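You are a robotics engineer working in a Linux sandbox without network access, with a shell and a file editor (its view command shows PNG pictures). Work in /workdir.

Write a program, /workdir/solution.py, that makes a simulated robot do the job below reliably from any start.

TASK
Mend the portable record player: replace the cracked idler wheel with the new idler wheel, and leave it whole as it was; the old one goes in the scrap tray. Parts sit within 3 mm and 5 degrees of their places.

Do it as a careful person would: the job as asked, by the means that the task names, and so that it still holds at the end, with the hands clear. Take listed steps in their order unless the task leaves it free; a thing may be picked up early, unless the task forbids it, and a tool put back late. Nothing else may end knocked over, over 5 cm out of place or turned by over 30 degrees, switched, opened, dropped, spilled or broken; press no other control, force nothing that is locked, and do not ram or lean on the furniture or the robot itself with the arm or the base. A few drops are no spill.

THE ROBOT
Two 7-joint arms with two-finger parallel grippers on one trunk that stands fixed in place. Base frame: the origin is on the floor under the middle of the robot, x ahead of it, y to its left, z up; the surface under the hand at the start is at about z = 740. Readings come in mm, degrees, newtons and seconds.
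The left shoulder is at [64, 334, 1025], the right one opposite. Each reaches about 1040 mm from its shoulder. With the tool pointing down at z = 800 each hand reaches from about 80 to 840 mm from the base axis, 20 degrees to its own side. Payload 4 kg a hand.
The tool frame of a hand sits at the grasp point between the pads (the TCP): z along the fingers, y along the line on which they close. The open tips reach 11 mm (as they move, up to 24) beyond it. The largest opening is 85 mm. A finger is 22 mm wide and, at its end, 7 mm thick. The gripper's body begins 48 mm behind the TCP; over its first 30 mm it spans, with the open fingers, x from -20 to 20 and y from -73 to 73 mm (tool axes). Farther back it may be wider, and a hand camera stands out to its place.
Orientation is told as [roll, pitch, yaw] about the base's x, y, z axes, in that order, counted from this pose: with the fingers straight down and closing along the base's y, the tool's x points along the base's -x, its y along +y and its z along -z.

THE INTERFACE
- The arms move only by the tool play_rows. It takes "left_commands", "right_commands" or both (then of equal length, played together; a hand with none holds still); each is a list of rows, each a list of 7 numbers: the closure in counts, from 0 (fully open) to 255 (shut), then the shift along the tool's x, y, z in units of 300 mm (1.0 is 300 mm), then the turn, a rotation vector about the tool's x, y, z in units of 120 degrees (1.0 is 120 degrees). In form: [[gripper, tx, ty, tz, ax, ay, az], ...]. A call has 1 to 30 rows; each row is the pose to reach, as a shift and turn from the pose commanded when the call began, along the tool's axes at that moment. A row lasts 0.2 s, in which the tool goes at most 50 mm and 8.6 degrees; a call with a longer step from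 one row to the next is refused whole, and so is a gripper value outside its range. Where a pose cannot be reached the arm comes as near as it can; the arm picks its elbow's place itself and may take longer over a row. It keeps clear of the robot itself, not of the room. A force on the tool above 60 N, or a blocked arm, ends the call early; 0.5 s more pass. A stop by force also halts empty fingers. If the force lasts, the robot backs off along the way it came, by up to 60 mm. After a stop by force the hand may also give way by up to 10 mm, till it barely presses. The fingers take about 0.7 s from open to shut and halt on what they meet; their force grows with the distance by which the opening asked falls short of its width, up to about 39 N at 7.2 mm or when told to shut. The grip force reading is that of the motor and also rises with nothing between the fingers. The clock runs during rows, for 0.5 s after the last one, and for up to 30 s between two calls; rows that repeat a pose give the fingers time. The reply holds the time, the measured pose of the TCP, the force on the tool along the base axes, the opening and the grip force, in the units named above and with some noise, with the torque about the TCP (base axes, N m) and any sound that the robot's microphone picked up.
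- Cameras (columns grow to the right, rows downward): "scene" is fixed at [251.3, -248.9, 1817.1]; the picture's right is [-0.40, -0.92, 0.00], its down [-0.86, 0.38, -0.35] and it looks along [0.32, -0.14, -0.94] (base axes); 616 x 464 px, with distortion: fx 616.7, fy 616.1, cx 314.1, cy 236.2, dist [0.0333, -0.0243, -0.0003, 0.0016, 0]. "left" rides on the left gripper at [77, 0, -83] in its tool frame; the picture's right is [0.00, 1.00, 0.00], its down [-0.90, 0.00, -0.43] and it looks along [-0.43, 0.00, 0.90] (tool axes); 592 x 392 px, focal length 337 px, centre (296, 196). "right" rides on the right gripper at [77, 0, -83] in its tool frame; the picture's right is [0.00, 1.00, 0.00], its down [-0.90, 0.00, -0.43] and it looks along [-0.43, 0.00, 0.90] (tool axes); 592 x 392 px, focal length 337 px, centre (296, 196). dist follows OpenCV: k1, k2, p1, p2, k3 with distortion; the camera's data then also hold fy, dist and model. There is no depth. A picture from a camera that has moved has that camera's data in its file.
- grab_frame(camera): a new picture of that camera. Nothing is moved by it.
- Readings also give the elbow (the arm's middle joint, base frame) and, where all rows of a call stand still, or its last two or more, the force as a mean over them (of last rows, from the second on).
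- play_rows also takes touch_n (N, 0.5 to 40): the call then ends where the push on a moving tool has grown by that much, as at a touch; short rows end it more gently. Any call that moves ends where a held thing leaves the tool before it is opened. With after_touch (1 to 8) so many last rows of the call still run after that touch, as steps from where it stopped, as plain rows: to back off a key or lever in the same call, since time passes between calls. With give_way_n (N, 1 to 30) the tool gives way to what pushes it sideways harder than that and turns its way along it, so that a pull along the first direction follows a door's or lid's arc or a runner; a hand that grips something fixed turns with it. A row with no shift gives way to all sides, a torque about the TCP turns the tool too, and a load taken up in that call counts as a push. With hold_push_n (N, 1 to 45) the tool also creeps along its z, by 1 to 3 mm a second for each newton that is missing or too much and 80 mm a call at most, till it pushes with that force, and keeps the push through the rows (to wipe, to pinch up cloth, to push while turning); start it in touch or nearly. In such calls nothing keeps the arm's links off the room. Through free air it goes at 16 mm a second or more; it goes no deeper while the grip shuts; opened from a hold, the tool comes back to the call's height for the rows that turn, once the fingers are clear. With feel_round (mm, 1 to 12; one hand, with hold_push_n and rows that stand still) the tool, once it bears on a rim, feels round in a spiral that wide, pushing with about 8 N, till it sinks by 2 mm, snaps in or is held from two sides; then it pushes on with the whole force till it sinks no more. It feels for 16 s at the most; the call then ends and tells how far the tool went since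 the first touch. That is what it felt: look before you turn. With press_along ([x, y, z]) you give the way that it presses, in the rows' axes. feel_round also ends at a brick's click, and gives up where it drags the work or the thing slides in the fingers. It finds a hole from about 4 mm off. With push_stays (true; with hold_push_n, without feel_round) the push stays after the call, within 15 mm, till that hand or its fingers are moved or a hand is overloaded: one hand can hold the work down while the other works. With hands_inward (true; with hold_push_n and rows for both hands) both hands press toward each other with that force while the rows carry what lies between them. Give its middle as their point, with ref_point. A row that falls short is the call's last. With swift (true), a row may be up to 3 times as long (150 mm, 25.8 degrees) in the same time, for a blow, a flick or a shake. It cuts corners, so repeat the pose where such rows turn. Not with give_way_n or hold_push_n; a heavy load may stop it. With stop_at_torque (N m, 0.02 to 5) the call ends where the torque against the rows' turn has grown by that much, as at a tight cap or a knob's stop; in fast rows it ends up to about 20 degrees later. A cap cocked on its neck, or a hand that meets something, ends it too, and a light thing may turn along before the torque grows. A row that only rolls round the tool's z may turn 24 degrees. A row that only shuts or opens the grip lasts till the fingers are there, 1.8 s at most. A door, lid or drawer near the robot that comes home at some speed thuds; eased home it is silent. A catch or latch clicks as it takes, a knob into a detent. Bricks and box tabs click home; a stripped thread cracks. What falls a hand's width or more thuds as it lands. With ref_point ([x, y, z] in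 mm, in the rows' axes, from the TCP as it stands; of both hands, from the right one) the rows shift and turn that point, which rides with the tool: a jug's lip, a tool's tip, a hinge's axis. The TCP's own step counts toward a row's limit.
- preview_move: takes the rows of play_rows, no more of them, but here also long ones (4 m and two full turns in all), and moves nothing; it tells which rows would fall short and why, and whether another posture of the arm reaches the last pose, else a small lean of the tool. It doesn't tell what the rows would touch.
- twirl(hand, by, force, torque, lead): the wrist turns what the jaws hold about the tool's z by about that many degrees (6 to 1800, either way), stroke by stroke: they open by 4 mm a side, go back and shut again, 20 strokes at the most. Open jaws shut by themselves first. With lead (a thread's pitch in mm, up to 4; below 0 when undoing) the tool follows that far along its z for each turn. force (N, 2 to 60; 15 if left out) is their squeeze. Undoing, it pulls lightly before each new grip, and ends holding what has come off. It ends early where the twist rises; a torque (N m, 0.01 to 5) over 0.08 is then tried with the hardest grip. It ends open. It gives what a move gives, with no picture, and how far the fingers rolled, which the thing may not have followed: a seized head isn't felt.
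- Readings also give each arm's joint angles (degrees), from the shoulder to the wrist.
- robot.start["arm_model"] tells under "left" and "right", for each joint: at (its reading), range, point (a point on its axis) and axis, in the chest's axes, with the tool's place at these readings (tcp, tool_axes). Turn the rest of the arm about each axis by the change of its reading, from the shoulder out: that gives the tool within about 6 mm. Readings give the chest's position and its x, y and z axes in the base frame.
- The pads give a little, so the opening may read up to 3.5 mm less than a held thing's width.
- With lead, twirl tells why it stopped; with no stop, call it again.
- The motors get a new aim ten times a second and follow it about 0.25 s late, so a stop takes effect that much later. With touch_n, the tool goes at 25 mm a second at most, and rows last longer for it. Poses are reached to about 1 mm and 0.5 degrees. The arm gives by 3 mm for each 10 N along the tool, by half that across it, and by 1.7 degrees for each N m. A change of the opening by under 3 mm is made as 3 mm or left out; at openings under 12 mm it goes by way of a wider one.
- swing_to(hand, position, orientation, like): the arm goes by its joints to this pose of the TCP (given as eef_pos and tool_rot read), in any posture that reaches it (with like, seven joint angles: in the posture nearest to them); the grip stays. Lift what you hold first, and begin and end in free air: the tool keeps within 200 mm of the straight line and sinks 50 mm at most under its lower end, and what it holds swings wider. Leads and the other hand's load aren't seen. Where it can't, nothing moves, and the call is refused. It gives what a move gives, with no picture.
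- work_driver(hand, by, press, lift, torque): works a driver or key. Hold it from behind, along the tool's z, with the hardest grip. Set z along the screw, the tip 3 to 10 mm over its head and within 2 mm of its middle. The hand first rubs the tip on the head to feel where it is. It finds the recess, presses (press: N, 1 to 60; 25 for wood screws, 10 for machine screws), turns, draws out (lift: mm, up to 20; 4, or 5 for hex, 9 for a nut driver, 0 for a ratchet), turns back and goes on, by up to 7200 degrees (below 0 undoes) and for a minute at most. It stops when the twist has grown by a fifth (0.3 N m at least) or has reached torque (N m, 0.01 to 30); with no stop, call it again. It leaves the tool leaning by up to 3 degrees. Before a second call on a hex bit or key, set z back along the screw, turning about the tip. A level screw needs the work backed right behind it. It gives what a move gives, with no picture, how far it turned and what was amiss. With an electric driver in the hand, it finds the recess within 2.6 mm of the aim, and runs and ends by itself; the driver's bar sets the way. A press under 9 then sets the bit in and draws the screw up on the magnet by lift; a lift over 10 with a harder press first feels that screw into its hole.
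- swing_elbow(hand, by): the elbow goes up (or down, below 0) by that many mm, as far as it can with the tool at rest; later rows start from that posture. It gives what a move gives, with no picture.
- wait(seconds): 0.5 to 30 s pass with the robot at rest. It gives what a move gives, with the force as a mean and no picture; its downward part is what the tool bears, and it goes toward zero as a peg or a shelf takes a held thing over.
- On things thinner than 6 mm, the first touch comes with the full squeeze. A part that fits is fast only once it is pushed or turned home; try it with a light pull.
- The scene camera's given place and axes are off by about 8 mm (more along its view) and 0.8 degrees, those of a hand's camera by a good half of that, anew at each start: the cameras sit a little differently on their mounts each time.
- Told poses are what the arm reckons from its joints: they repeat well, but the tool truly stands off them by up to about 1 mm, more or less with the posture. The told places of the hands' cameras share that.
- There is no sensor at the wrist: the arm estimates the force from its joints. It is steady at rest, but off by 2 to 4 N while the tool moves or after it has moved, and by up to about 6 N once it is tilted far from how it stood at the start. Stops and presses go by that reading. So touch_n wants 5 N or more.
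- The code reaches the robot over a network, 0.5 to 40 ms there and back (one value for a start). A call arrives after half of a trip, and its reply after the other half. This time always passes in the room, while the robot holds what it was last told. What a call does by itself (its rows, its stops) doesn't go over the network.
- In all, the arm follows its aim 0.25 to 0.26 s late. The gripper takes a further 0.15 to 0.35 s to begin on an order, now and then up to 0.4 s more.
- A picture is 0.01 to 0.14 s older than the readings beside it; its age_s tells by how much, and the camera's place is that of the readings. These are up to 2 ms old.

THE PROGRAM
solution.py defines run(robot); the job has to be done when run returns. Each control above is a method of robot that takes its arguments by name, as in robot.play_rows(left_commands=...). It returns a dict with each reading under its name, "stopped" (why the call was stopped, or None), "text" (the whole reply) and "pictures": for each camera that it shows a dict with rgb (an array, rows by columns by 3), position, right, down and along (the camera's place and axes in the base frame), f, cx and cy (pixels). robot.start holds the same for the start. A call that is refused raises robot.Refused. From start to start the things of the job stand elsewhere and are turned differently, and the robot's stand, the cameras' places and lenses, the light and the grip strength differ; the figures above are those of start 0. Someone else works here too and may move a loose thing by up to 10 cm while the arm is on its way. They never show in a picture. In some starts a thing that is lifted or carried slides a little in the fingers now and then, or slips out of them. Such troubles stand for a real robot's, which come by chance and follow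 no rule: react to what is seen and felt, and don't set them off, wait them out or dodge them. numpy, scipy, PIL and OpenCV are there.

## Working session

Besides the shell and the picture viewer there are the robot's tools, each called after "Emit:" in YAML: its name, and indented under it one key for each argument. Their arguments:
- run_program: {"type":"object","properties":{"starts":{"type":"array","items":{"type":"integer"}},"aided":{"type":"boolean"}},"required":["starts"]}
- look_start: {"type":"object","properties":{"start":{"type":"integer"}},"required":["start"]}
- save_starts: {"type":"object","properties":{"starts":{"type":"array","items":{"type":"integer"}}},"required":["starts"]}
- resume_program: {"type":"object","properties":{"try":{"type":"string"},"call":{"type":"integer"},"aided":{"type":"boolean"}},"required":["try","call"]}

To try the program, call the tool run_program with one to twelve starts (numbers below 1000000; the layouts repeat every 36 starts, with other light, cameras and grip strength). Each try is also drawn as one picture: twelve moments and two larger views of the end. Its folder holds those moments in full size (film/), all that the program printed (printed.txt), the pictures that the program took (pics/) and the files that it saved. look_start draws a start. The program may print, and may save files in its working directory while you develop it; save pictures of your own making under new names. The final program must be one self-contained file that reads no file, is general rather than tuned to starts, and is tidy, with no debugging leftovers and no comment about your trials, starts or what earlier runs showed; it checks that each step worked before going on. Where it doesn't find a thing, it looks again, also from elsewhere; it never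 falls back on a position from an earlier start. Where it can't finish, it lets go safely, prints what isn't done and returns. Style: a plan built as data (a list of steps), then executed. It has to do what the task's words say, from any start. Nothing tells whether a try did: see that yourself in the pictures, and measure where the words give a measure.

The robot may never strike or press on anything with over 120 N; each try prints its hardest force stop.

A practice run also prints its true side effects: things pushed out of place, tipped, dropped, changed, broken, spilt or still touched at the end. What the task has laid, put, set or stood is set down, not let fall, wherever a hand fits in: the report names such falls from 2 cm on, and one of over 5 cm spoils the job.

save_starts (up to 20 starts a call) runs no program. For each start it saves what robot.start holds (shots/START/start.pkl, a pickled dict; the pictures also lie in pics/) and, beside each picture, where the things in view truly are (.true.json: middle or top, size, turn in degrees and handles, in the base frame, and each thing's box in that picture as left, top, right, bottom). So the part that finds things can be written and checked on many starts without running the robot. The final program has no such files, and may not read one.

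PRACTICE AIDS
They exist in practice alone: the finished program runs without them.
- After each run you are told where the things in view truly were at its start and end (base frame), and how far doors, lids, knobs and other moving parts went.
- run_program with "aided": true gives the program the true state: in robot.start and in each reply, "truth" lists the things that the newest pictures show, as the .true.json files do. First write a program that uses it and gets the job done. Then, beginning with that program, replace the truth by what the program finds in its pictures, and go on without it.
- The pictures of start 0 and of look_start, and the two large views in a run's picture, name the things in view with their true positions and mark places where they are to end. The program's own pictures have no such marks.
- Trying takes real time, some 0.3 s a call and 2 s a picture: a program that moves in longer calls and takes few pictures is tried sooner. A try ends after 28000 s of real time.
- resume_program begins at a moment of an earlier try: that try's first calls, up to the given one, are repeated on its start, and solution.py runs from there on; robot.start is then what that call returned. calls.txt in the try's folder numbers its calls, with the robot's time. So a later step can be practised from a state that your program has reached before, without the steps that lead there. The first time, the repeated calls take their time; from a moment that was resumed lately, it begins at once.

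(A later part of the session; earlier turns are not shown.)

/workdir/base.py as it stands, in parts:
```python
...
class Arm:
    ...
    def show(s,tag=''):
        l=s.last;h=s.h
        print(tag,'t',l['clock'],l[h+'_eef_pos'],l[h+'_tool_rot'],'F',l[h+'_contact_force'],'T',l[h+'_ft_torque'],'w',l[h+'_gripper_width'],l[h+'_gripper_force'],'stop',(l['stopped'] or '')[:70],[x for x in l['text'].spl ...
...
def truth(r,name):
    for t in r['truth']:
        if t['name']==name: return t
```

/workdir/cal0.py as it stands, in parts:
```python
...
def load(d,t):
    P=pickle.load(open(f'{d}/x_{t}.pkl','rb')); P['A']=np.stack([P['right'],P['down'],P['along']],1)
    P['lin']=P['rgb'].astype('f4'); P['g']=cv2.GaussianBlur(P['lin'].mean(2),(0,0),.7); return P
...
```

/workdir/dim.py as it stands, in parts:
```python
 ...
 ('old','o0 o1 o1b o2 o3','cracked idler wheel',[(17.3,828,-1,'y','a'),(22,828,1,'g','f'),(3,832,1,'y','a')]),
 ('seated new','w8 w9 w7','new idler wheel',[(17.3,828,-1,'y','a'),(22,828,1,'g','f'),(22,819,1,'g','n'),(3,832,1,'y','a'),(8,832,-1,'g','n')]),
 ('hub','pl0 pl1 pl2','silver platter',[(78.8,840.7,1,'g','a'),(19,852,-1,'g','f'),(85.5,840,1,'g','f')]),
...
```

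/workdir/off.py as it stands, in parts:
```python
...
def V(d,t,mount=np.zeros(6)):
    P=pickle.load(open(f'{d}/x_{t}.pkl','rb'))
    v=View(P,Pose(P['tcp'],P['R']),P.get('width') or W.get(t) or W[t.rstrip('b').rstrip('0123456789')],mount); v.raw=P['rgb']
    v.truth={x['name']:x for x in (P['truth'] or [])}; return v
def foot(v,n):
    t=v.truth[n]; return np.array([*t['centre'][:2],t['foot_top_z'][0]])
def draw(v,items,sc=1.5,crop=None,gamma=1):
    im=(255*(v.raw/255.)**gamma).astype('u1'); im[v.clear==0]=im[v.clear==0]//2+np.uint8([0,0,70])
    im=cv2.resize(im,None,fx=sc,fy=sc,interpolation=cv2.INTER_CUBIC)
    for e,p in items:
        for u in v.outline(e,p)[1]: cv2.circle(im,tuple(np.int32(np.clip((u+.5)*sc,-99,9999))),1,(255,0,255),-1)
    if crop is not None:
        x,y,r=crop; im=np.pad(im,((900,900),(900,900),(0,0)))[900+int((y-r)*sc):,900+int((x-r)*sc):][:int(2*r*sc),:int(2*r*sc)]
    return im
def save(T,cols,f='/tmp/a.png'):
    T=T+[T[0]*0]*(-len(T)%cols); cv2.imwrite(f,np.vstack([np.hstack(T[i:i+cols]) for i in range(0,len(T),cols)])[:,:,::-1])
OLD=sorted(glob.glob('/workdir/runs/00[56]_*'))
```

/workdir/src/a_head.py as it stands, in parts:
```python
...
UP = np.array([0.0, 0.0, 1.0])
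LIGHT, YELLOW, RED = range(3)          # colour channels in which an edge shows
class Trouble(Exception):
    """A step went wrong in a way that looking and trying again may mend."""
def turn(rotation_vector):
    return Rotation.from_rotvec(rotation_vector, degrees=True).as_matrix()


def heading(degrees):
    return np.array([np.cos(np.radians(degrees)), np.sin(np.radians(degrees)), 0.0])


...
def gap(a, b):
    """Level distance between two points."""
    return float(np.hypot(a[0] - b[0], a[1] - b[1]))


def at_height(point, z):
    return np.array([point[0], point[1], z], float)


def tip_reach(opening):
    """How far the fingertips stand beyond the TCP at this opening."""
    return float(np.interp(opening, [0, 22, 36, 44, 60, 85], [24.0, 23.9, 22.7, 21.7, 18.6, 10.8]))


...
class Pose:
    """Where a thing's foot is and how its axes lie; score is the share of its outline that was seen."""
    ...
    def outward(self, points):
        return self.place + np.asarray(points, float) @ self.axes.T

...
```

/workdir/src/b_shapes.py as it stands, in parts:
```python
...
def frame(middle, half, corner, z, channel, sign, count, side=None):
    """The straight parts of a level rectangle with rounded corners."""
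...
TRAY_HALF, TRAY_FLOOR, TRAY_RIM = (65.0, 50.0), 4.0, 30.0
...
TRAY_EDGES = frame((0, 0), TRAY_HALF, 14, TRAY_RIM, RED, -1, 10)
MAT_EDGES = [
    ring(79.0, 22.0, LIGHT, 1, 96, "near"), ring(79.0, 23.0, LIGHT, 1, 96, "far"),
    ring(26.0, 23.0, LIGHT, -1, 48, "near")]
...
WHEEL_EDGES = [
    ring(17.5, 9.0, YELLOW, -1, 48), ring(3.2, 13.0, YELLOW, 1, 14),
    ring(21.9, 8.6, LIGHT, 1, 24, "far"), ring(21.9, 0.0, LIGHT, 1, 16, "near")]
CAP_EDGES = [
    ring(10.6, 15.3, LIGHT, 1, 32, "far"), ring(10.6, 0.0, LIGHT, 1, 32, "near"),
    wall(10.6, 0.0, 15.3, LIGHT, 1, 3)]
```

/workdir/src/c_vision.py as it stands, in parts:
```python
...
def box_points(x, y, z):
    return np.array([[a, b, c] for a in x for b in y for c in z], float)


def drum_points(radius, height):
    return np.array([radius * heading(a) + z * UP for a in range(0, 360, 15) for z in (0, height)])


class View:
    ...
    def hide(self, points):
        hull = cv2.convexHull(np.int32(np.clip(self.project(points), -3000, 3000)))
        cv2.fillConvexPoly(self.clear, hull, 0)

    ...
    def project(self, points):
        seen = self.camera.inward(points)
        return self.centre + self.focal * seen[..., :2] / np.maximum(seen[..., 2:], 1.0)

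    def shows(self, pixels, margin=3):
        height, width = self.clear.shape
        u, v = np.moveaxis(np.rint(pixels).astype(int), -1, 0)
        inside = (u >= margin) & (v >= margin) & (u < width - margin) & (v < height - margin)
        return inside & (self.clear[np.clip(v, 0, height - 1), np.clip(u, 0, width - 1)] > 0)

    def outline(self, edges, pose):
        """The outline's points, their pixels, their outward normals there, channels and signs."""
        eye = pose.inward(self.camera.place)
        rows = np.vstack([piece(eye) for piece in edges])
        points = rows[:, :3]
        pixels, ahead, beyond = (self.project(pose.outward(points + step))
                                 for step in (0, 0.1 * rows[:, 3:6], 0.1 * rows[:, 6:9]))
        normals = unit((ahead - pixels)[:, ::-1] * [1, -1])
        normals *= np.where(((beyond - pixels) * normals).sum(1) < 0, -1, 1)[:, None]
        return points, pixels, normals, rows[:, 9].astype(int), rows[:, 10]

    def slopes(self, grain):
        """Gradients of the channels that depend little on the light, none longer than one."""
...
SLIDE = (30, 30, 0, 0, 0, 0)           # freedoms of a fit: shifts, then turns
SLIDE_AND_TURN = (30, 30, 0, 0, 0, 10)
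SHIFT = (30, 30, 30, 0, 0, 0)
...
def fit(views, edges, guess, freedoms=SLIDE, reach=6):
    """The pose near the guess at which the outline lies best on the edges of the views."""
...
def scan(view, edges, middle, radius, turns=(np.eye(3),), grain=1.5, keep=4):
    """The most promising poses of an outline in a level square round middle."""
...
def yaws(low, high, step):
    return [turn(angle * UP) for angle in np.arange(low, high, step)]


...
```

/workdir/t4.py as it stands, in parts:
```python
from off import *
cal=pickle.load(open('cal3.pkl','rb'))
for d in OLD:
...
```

```bash
cd /workdir; cat > src/e_ground.py <<'E'
# ---------------------------------------------------------------- the table

class Ground:
    """A grid over the table: which cells are bare, and where unknown things stand."""
    CELL = 4.0

    def __init__(self, level):
        self.level = level
        axes = np.arange(100, 1200, self.CELL), np.arange(-1200, 500, self.CELL), [level]
        self.cells = np.stack(np.meshgrid(*axes, indexing="ij"), -1)[:, :, 0]
        self.bare = np.zeros(self.cells.shape[:2], bool)
        self.strange = ~self.bare

    def index(self, points):
        cells = np.rint((points[..., :2] - self.cells[0, 0, :2]) / self.CELL)
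        return np.clip(cells, 0, np.array(self.bare.shape) - 1).astype(np.int32)

    def relief(self, solids):
        """The height over the table of these convex solids, each given by its corners."""
        heights = np.zeros(self.bare.shape, np.float32)
        for corners in sorted(solids, key=lambda c: c[:, 2].max()):
            hull = cv2.convexHull(self.index(corners)[:, ::-1].copy())
            cv2.fillConvexPoly(heights, hull, float(corners[:, 2].max() - self.level))
        return heights

    def distance_to(self, cells):
        return distance_transform_edt(~cells) * self.CELL

    def learn(self, views, known):
        """Bare table is the smooth patch of each picture that reaches round the known things."""
        away = self.distance_to(self.relief(known) > 0)
        seeds = (away > 20) & (away < 80)
        sightings = []
        for view in views:
            for corners in known:
                view.hide(corners)
            steep = np.linalg.norm(view.slopes(1.5), axis=-1).max(0) > 0.5
            patches = label(~binary_dilation(steep) & (view.clear > 0))[0]
            pixels = view.project(self.cells)
            u, v = np.moveaxis(np.clip(np.rint(pixels).astype(int), 0, np.array(patches.shape[::-1]) - 1), -1, 0)
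            sightings.append(np.where(view.shows(pixels), patches[v, u], 0))
        for seen in sightings + sightings[::-1]:
            votes = np.bincount(seen[(seeds | self.bare) & (seen > 0)], minlength=1)
            if votes.max() > 150:
                self.bare |= seen == votes.argmax()
        self.bare = binary_closing(self.bare, iterations=2)
        self.strange = binary_opening(~self.bare & (away > 45), iterations=3)

    def roomy_spot(self, radius, solids, near, usable):
        """A spot with bare table all round a disc of this radius, not farther from near than need be."""
        room = self.distance_to(~self.bare | (self.relief(solids) > 0)) - radius
        merit = np.minimum(room, 75) - 0.08 * np.linalg.norm(self.cells - near, axis=-1)
        merit[(room < 8) | ~usable(self.cells)] = -np.inf
        if np.isinf(merit.max()):
            raise Trouble("there is no room on the table")
        return self.cells[np.unravel_index(merit.argmax(), merit.shape)]

    def clearest(self, tools, opening, solids):
        """Of these (pose, cost) choices for the hand, the pose that keeps best clear of everything."""
        heights = self.relief(solids)
        pad, tip = opening / 2, tip_reach(opening)
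        side = np.vstack([box_points((-11, 0, 11), (pad, pad + 7), (tip,)),
                          box_points((-13, 0, 13), (pad, pad + 10, pad + 20), (tip - 24,)),
                          box_points((-20, 0, 20), (0, 25, 50, 73), (-48,)),
                          box_points((55, 80, 105), (0, 30), (-65,)), box_points((-48, 48), (0, 40), (-100,))])
        outline = np.vstack([side, side * [1, -1, 1]])
        layers = []
        for tall, margin, weight in ((0, 3, 1.0), (0, 14, 0.1), (0, 40, 0.005), (260, 12, 0.01)):
            disc = cv2.getStructuringElement(cv2.MORPH_ELLIPSE, (2 * round(margin / self.CELL) + 1,) * 2)
            layers.append((weight, cv2.dilate(np.float32(self.strange) * tall if tall else heights, disc)))

        def cost(choice):
            points = choice[0].outward(outline)
            where = tuple(self.index(points).T)
            return choice[1] + sum(weight * np.clip(self.level + tops[where] - points[:, 2], 0, 30).sum()
                                   for weight, tops in layers)
        if not tools:
            raise Trouble("that is out of reach")
        return min(tools, key=cost)[0]


E
sed -i 's/^from scipy.ndimage import .*/from scipy.ndimage import (binary_closing, binary_dilation, binary_opening, distance_transform_edt, label,\n                           map_coordinates)/' src/a_head.py
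sed -i 's/\[abc\]_/[a-e]_/' off.py
cat > t5.py <<'E'
from off import *
cal=pickle.load(open('cal3.pkl','rb')); T=[]
def detect(views,edges,middle,radius,turns=(np.eye(3),),grain=1.5,fr=SLIDE,reach=5):
    gs=[g for v in views for g in scan(v,edges,middle,radius,turns,grain,3)]
    return sorted((fit(views,edges,g,fr,reach) for g in gs),key=lambda p:-p.score)
def uniq(ps):
    o=[]
    for p in ps:
        if all(gap(p.place,q.place)>10 for q in o): o.append(p)
    return o
mid=np.array([620,-380,740.])
for d in OLD:
    m,p,ax=cal[d]; P=Pose(at_height(p,740),ax)
    vs=[V(d,f's{k}') for k in range(3)]; t0=time.time()
    c=[fit([v],MAT_EDGES,g,SHIFT,8) for v in vs for g in scan(v,MAT_EDGES,mid+78*UP,540,grain=3,keep=2)]
    c.sort(key=lambda p:-p.score); print(d[-7:],'mat',[(str((x.place-p).round(0)),round(x.score,2)) for x in c[:5]],round(time.time()-t0,1))
    vs=[V(d,f's{k}',m) for k in range(3)]; t0=time.time()
    body=P.outward(box_points((-110,190),(-115,105),(0,75)))
    for v in vs: v.hide(body)
    w=uniq(detect(vs,WHEEL_EDGES,mid,540)); tr={**vs[0].truth,**vs[1].truth,**vs[2].truth}
    print('   wheel',[(str((x.place-tr['new idler wheel']['centre'])[:2].round(0)),round(x.score,2)) for x in w[:3]],round(time.time()-t0,1)); t0=time.time()
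    t=uniq(detect(vs,TRAY_EDGES,mid,540,yaws(0,180,15),4,SLIDE_AND_TURN,10))
    print('   tray',[(str((x.place-tr['scrap tray']['centre'])[:2].round(0)),round((x.yaw-tr['scrap tray']['yaw']+90)%180-90),round(x.score,2)) for x in t[:3]],round(time.time()-t0,1)); t0=time.time()
    cc=uniq(detect(vs,CAP_EDGES,mid,540,grain=1.2,reach=3))
    print('   nocap',[(str(x.place.round(0)),round(x.score,2)) for x in cc[:3]],round(time.time()-t0,1)); t0=time.time()
    G=Ground(740); known=[body,P.outward(drum_points(86,101)),t[0].outward(box_points((-67,67),(-52,52),(0,30))),w[0].outward(drum_points(23,13))]
    G.learn(vs,known)
    im=np.zeros(G.bare.shape+(3,),'u1'); im[G.bare]=(200,200,200); im[G.strange]=(90,0,0); im[G.relief(known)>0]=(0,0,255)
    us=lambda c:(np.linalg.norm(c[...,:2]-[60,-335],axis=-1)<640)
    s=G.roomy_spot(86,known,P.place,us); s2=G.roomy_spot(11,known+[Pose(s).outward(drum_points(86,34))],P.place,us)
    cv2.circle(im,tuple(map(int,G.index(s)[::-1])),21,(0,160,0),1); cv2.circle(im,tuple(map(int,G.index(s2)[::-1])),3,(0,160,0),-1)
    L=tr['leaflet']; cv2.polylines(im,[cv2.convexHull(G.index(Pose(np.array(L['centre']),turn(L['yaw']*UP)).outward(box_points((-210,210),(-96,96),(0,))))[:,::-1].copy())],True,(255,255,0))
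    T.append(im[::-1,::-1].copy()); print('   ',s,s2,round(time.time()-t0,1))
save(T,3)
E
python3 t5.py
```

```text
_start0 mat [('[-7. -2.  0.]', np.float64(1.0)), ('[-9. -3. 11.]', np.float64(0.67)), ('[ 251. -148.    4.]', np.float64(0.67)), ('[ 276. -178.   11.]', np.float64(0.39)), ('[289. 372. -29.]', np.float64(0.34))] 2.0
   wheel [('[-0. -0.]', np.float64(0.99)), ('[497.   9.]', np.float64(0.25)), ('[  21. -521.]', np.float64(0.2))] 4.5
   tray [('[-2. -1.]', 0, np.float64(0.71)), ('[322. 725.]', -35, np.float64(0.64)), ('[-4. 26.]', 89, np.float64(0.58))] 4.4
   nocap [('[1017. -358.  740.]', np.float64(1.0)), ('[1049. -221.  740.]', np.float64(0.85)), ('[1033. -143.  740.]', np.float64(0.69))] 3.5Traceback (most recent call last):
  File "/workdir/t5.py", line 32, in <module>
    L=tr['leaflet']; cv2.polylines(im,[cv2.convexHull(G.index(Pose(np.array(L['centre']),turn(L['yaw']*UP)).outward(box_points((-210,210),(-96,96),(0,))))[:,::-1].copy())],True,(255,255,0))
      ~~^^^^^^^^^^^
KeyError: 'leaflet'
```

View /tmp/a.png

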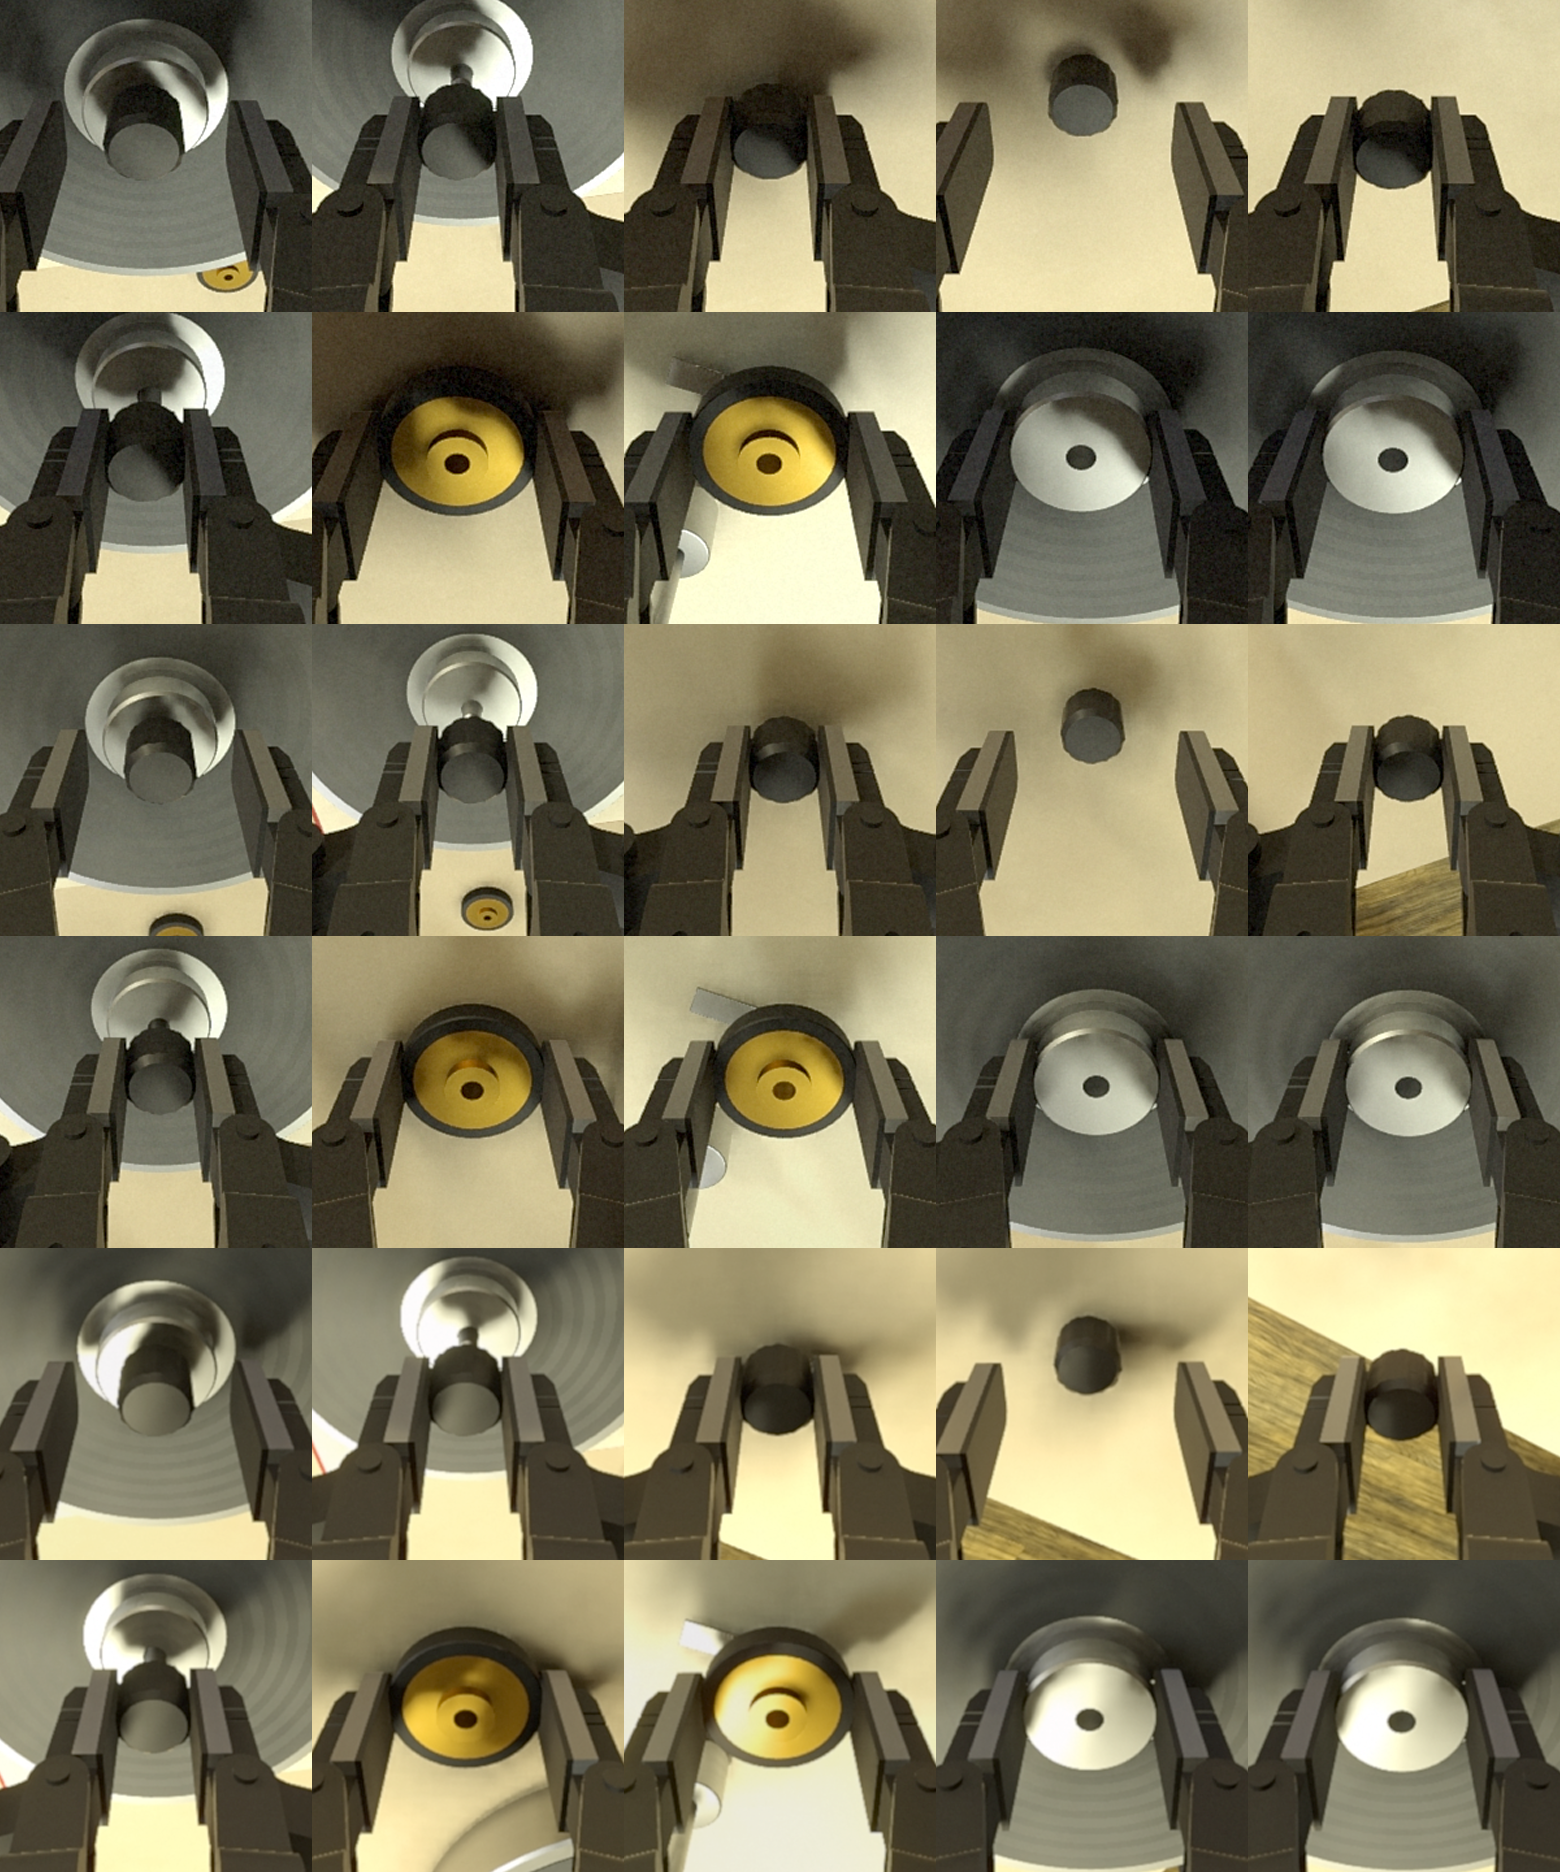

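```bash
cd /workdir; cat > t6.py <<'E'
from off import *
cal=pickle.load(open('cal3.pkl','rb')); T=[]
for d in OLD[:4]:
    m,p,ax=cal[d]
    for t in ('s0','t2','t0','t1'):
        v=V(d,t,m); tr=v.truth['scrap tray']; P=Pose(at_height(tr['centre'],740),turn(tr['yaw']*UP))
        E=frame((0,0),TRAY_HALF,10,30,RED,-1,10,'far')+frame((0,0),TRAY_HALF,10,0,RED,-1,10,'near')
        q=fit([v],E,P,SLIDE_AND_TURN,6); c=v.project(P.place+15*UP)
        print(d[-7:],t,q.place-P.place,round(q.score,2), v.rgb[int(min(c[1],390)),int(c[0])].round())
        r={'s0':70,'t2':140,'t0':200,'t1':200}[t]
        T.append(draw(v,[(E,q)],190/r,(c[0],c[1],r))[:378,:378])
save(T,4)
E
python3 t6.py
```

```text
_start0 s0 [ 0.98 -3.11  0.  ] 0.55 [198. 101.  39.]
_start0 t2 [-1.06 -0.12  0.  ] 1.0 [106.  85.  35.]
_start0 t0 [-1.14  0.6   0.  ] 1.0 [26. 20.  9.]
_start0 t1 [-1.62  0.17  0.  ] 0.82 [134. 110.  54.]
_start1 s0 [ 3.78 -2.1   0.  ] 0.5 [254. 130.  55.]
_start1 t2 [2.4  0.85 0.  ] 1.0 [166. 131.  58.]
_start1 t0 [2.95 0.98 0.  ] 0.64 [73. 68. 50.]
_start1 t1 [2.16 1.15 0.  ] 1.0 [170. 135.  60.]
start16 s0 [-1.37 -0.21  0.  ] 0.75 [235. 125.  61.]
start16 t2 [-2.24 -1.59  0.  ] 1.0 [153. 126.  61.]
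start16 t0 [-1.23 -0.72  0.  ] 1.0 [63. 47. 17.]
start16 t1 [-1.   -0.32  0.  ] 1.0 [135. 107.  48.]
_start2 s0 [0.21 0.84 0.  ] 0.78 [214. 107.  43.]
_start2 t2 [-0.66 -0.26  0.  ] 1.0 [154. 123.  54.]
_start2 t0 [-0.39 -0.27  0.  ] 1.0 [57. 43. 15.]
_start2 t1 [-0.44 -0.04  0.  ] 1.0 [130. 103.  42.]
```

View /tmp/a.png

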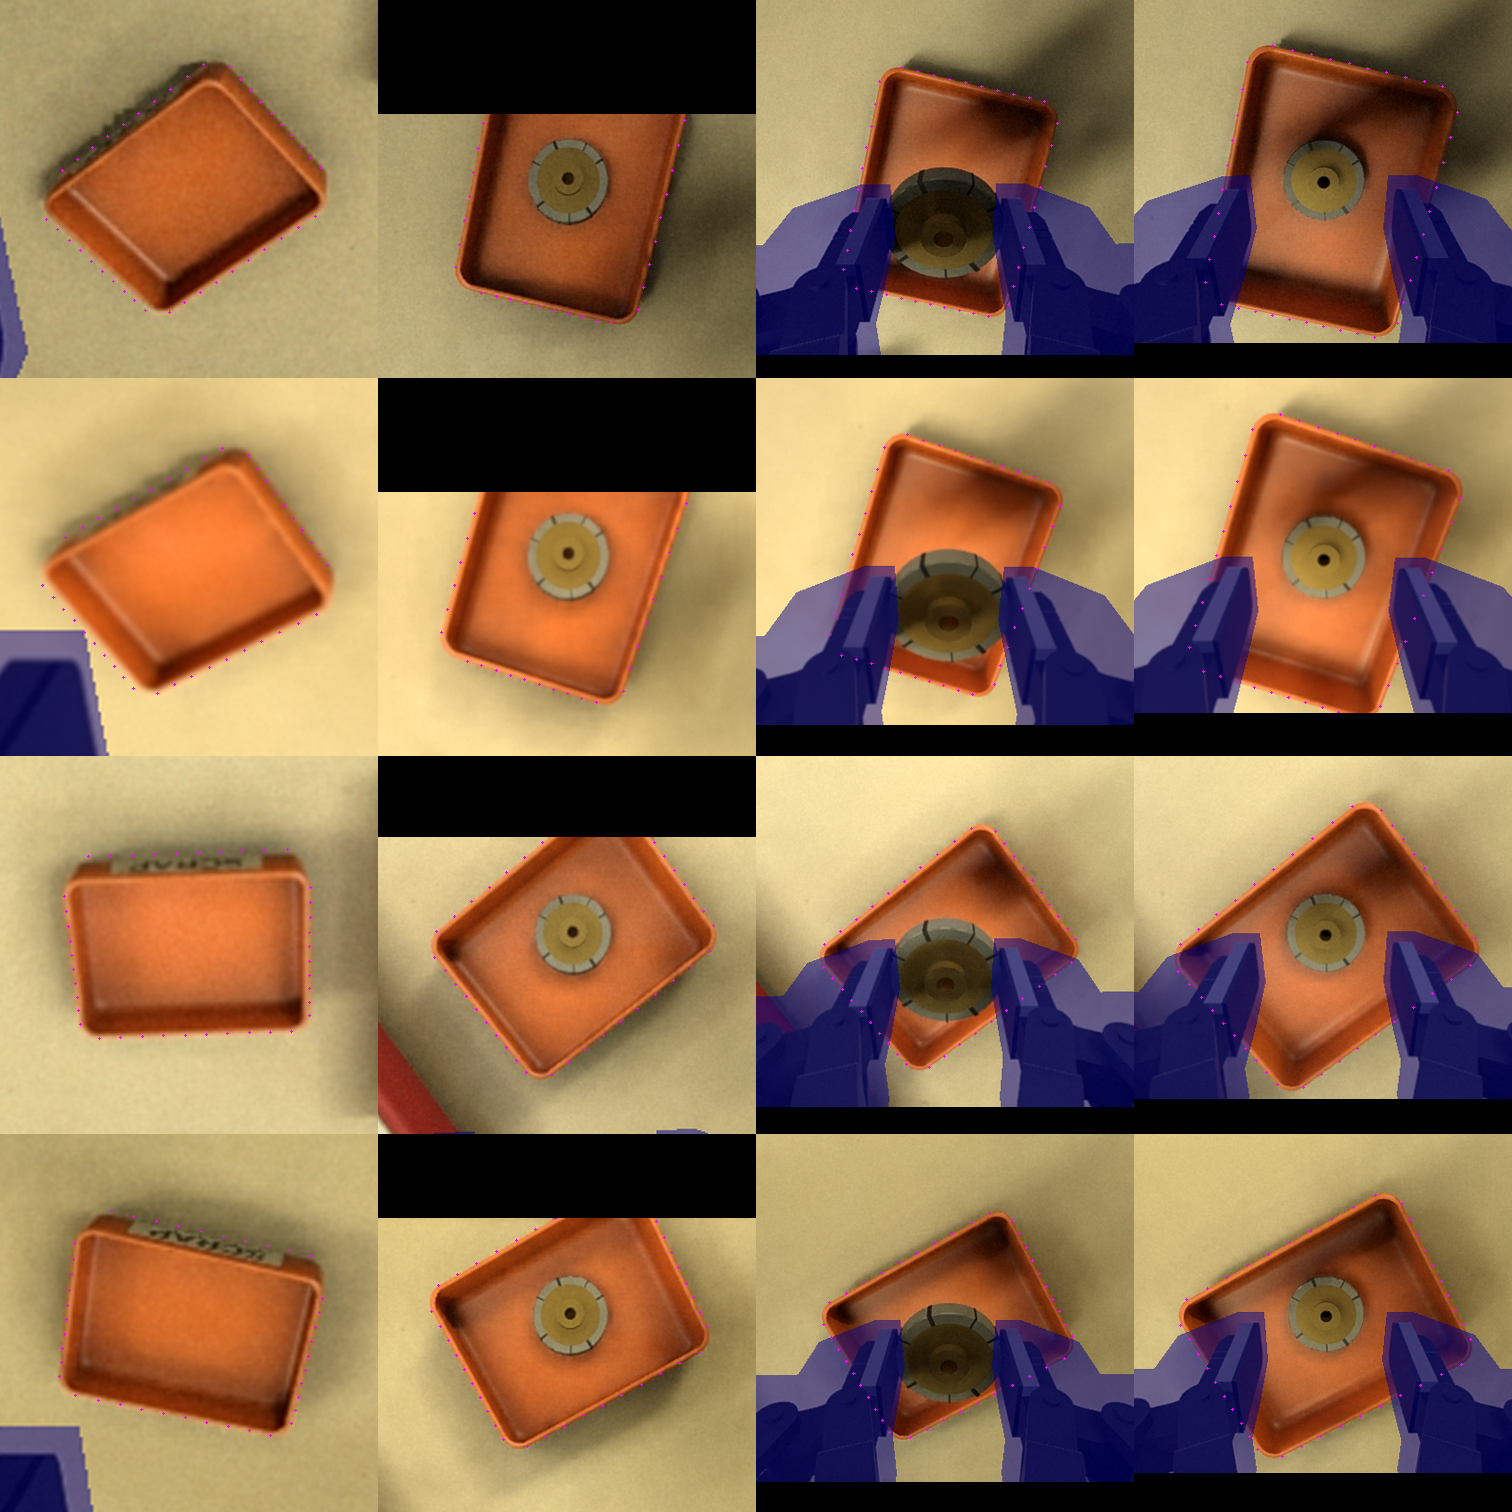

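```bash
cd /workdir; python3 - <<'E'
s=open('src/c_vision.py').read()
s=s.replace('''    def outline(self, edges, pose):''','''    def colours(self, points):
        """The colours of those of the points that show."""
        pixels = self.project(points)
        u, v = np.rint(pixels[self.shows(pixels)]).astype(int).T
        return self.rgb[v, u]

    def outline(self, edges, pose):''')
s=s.replace('''def drum_points(radius, height):
    return np.array([radius * heading(a) + z * UP for a in range(0, 360, 15) for z in (0, height)])
''','''def drum_points(radius, heights, at=(0, 0)):
    return np.array([[*at, z] + radius * heading(a) for a in range(0, 360, 15) for z in heights])
''')
open('src/c_vision.py','w').write(s)
E
cat > t7.py <<'E'
from off import *
cal=pickle.load(open('cal3.pkl','rb'))
for n,tags in (('new idler wheel',('s1','s2','w0','w1','w2','w3','w5','w8','w9')),('cracked idler wheel',('o0','o1','o2','o3','o5','o7','t1','t2'))):
  for d in OLD:
    m,p,ax=cal[d]; out=[]
    for t in tags:
        v=V(d,t,m)
        if n not in v.truth: continue
        q=fit([v],WHEEL_EDGES,Pose(foot(v,n)))
        ty=v.colours(q.outward(drum_points(19.8,(9,)))); br=v.colours(q.outward(drum_points(13,(9,))))
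        if len(ty)==0 or len(br)==0: continue
        ty=np.median(ty,0); br=np.median(br,0)
        out.append(f'{t} {q.score:.2f} {ty[1]/br[1]:.2f} {br[2]/br[1]:.2f}')
    print(d[-7:],*out,sep=' | ')
E
python3 t7.py
```

```text
_start0 | s1 1.00 0.45 0.25 | s2 1.00 0.51 0.23 | w0 0.57 0.28 0.71 | w1 0.83 0.23 0.44 | w2 0.87 0.21 0.27 | w3 0.96 0.15 0.20 | w5 1.00 0.23 0.22 | w8 0.98 0.23 0.26 | w9 0.73 0.26 0.48
_start1 | s1 1.00 0.62 0.33 | s2 1.00 0.76 0.23 | w0 0.72 0.30 0.57 | w1 1.00 0.29 0.28 | w2 1.00 0.34 0.23 | w3 0.76 0.21 0.22 | w5 0.87 0.32 0.25 | w8 0.98 0.33 0.24 | w9 0.89 0.32 0.34
start16 | s1 1.00 0.55 0.31 | s2 1.00 0.63 0.25 | w0 0.51 0.31 0.83 | w1 0.61 0.27 0.69 | w2 0.85 0.26 0.36 | w3 0.99 0.21 0.23 | w5 0.81 0.21 0.30 | w8 0.81 0.25 0.40 | w9 0.71 0.30 0.63
_start2 | s2 1.00 0.58 0.25 | w0 1.00 0.25 0.37 | w1 1.00 0.26 0.24 | w2 1.00 0.28 0.22 | w3 1.00 0.28 0.17 | w5 0.90 0.27 0.22 | w8 0.99 0.27 0.22 | w9 0.99 0.26 0.30
_start3 | s1 1.00 0.48 0.36 | s2 1.00 0.55 0.28 | w0 1.00 0.26 0.33 | w1 1.00 0.29 0.24 | w2 1.00 0.32 0.22 | w3 1.00 0.24 0.20 | w5 1.00 0.22 0.22 | w8 0.96 0.33 0.24 | w9 0.98 0.32 0.23
_start5 | s1 1.00 0.54 0.40 | s2 1.00 0.74 0.28 | w0 0.24 0.38 0.96 | w1 0.70 0.29 0.62 | w2 0.94 0.25 0.23 | w3 1.00 0.27 0.09 | w5 0.87 0.22 0.43 | w8 0.59 0.31 0.61 | w9 0.37 0.43 0.99
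_start9 | s1 1.00 0.33 0.37 | s2 1.00 0.49 0.24 | w0 0.39 0.28 0.88 | w1 1.00 0.23 0.49 | w2 1.00 0.28 0.22 | w3 1.00 0.38 0.15 | w5 0.93 0.24 0.30 | w8 0.84 0.26 0.40 | w9 0.50 0.32 0.85
_start0 | o0 0.95 1.06 0.43 | o1 0.95 1.12 0.44 | o2 0.94 0.89 0.47 | o3 0.96 0.84 0.45 | o5 0.95 0.70 0.43 | o7 0.95 0.77 0.43 | t1 0.92 0.95 0.43 | t2 0.81 1.24 0.43
_start1 | o0 0.96 1.04 0.43 | o1 0.96 1.08 0.42 | o2 0.98 0.97 0.44 | o3 0.93 0.91 0.43 | o5 0.92 0.67 0.44 | o7 1.00 0.69 0.43 | t1 0.74 1.07 0.41 | t2 0.80 1.19 0.42
start16 | o0 0.99 1.18 0.44 | o1 0.94 1.41 0.44 | o2 0.96 1.03 0.48 | o3 0.98 0.96 0.47 | o5 0.96 0.92 0.45 | o7 0.99 0.96 0.46 | t1 0.75 1.18 0.44 | t2 0.79 1.17 0.46
_start2 | o0 0.98 1.21 0.42 | o1 0.99 1.32 0.40 | o2 0.99 1.05 0.42 | o3 0.99 1.02 0.43 | o5 0.97 0.93 0.43 | o7 0.99 0.87 0.41 | t1 0.77 1.24 0.40 | t2 0.83 1.21 0.41
_start3 | o0 0.98 1.00 0.45 | o1 0.98 1.00 0.45 | o2 0.96 1.01 0.44 | o3 0.96 0.96 0.44 | o5 0.96 0.79 0.44 | o7 0.99 0.76 0.43 | t1 0.89 1.13 0.41 | t2 0.82 1.20 0.43
_start5 | o0 0.93 1.28 0.36 | o1 0.89 1.45 0.36 | o2 0.94 0.96 0.42 | o3 0.96 0.94 0.40 | o5 0.95 0.77 0.38 | o7 0.96 0.81 0.39 | t1 0.89 1.04 0.38 | t2 0.81 1.31 0.39
_start9 | o0 0.99 1.22 0.40 | o1 0.93 1.97 0.37 | o2 0.98 1.06 0.42 | o3 0.98 1.06 0.41 | o5 0.84 0.91 0.40 | o7 0.78 0.96 0.40 | t1 0.87 1.16 0.40 | t2 0.87 1.22 0.42
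```

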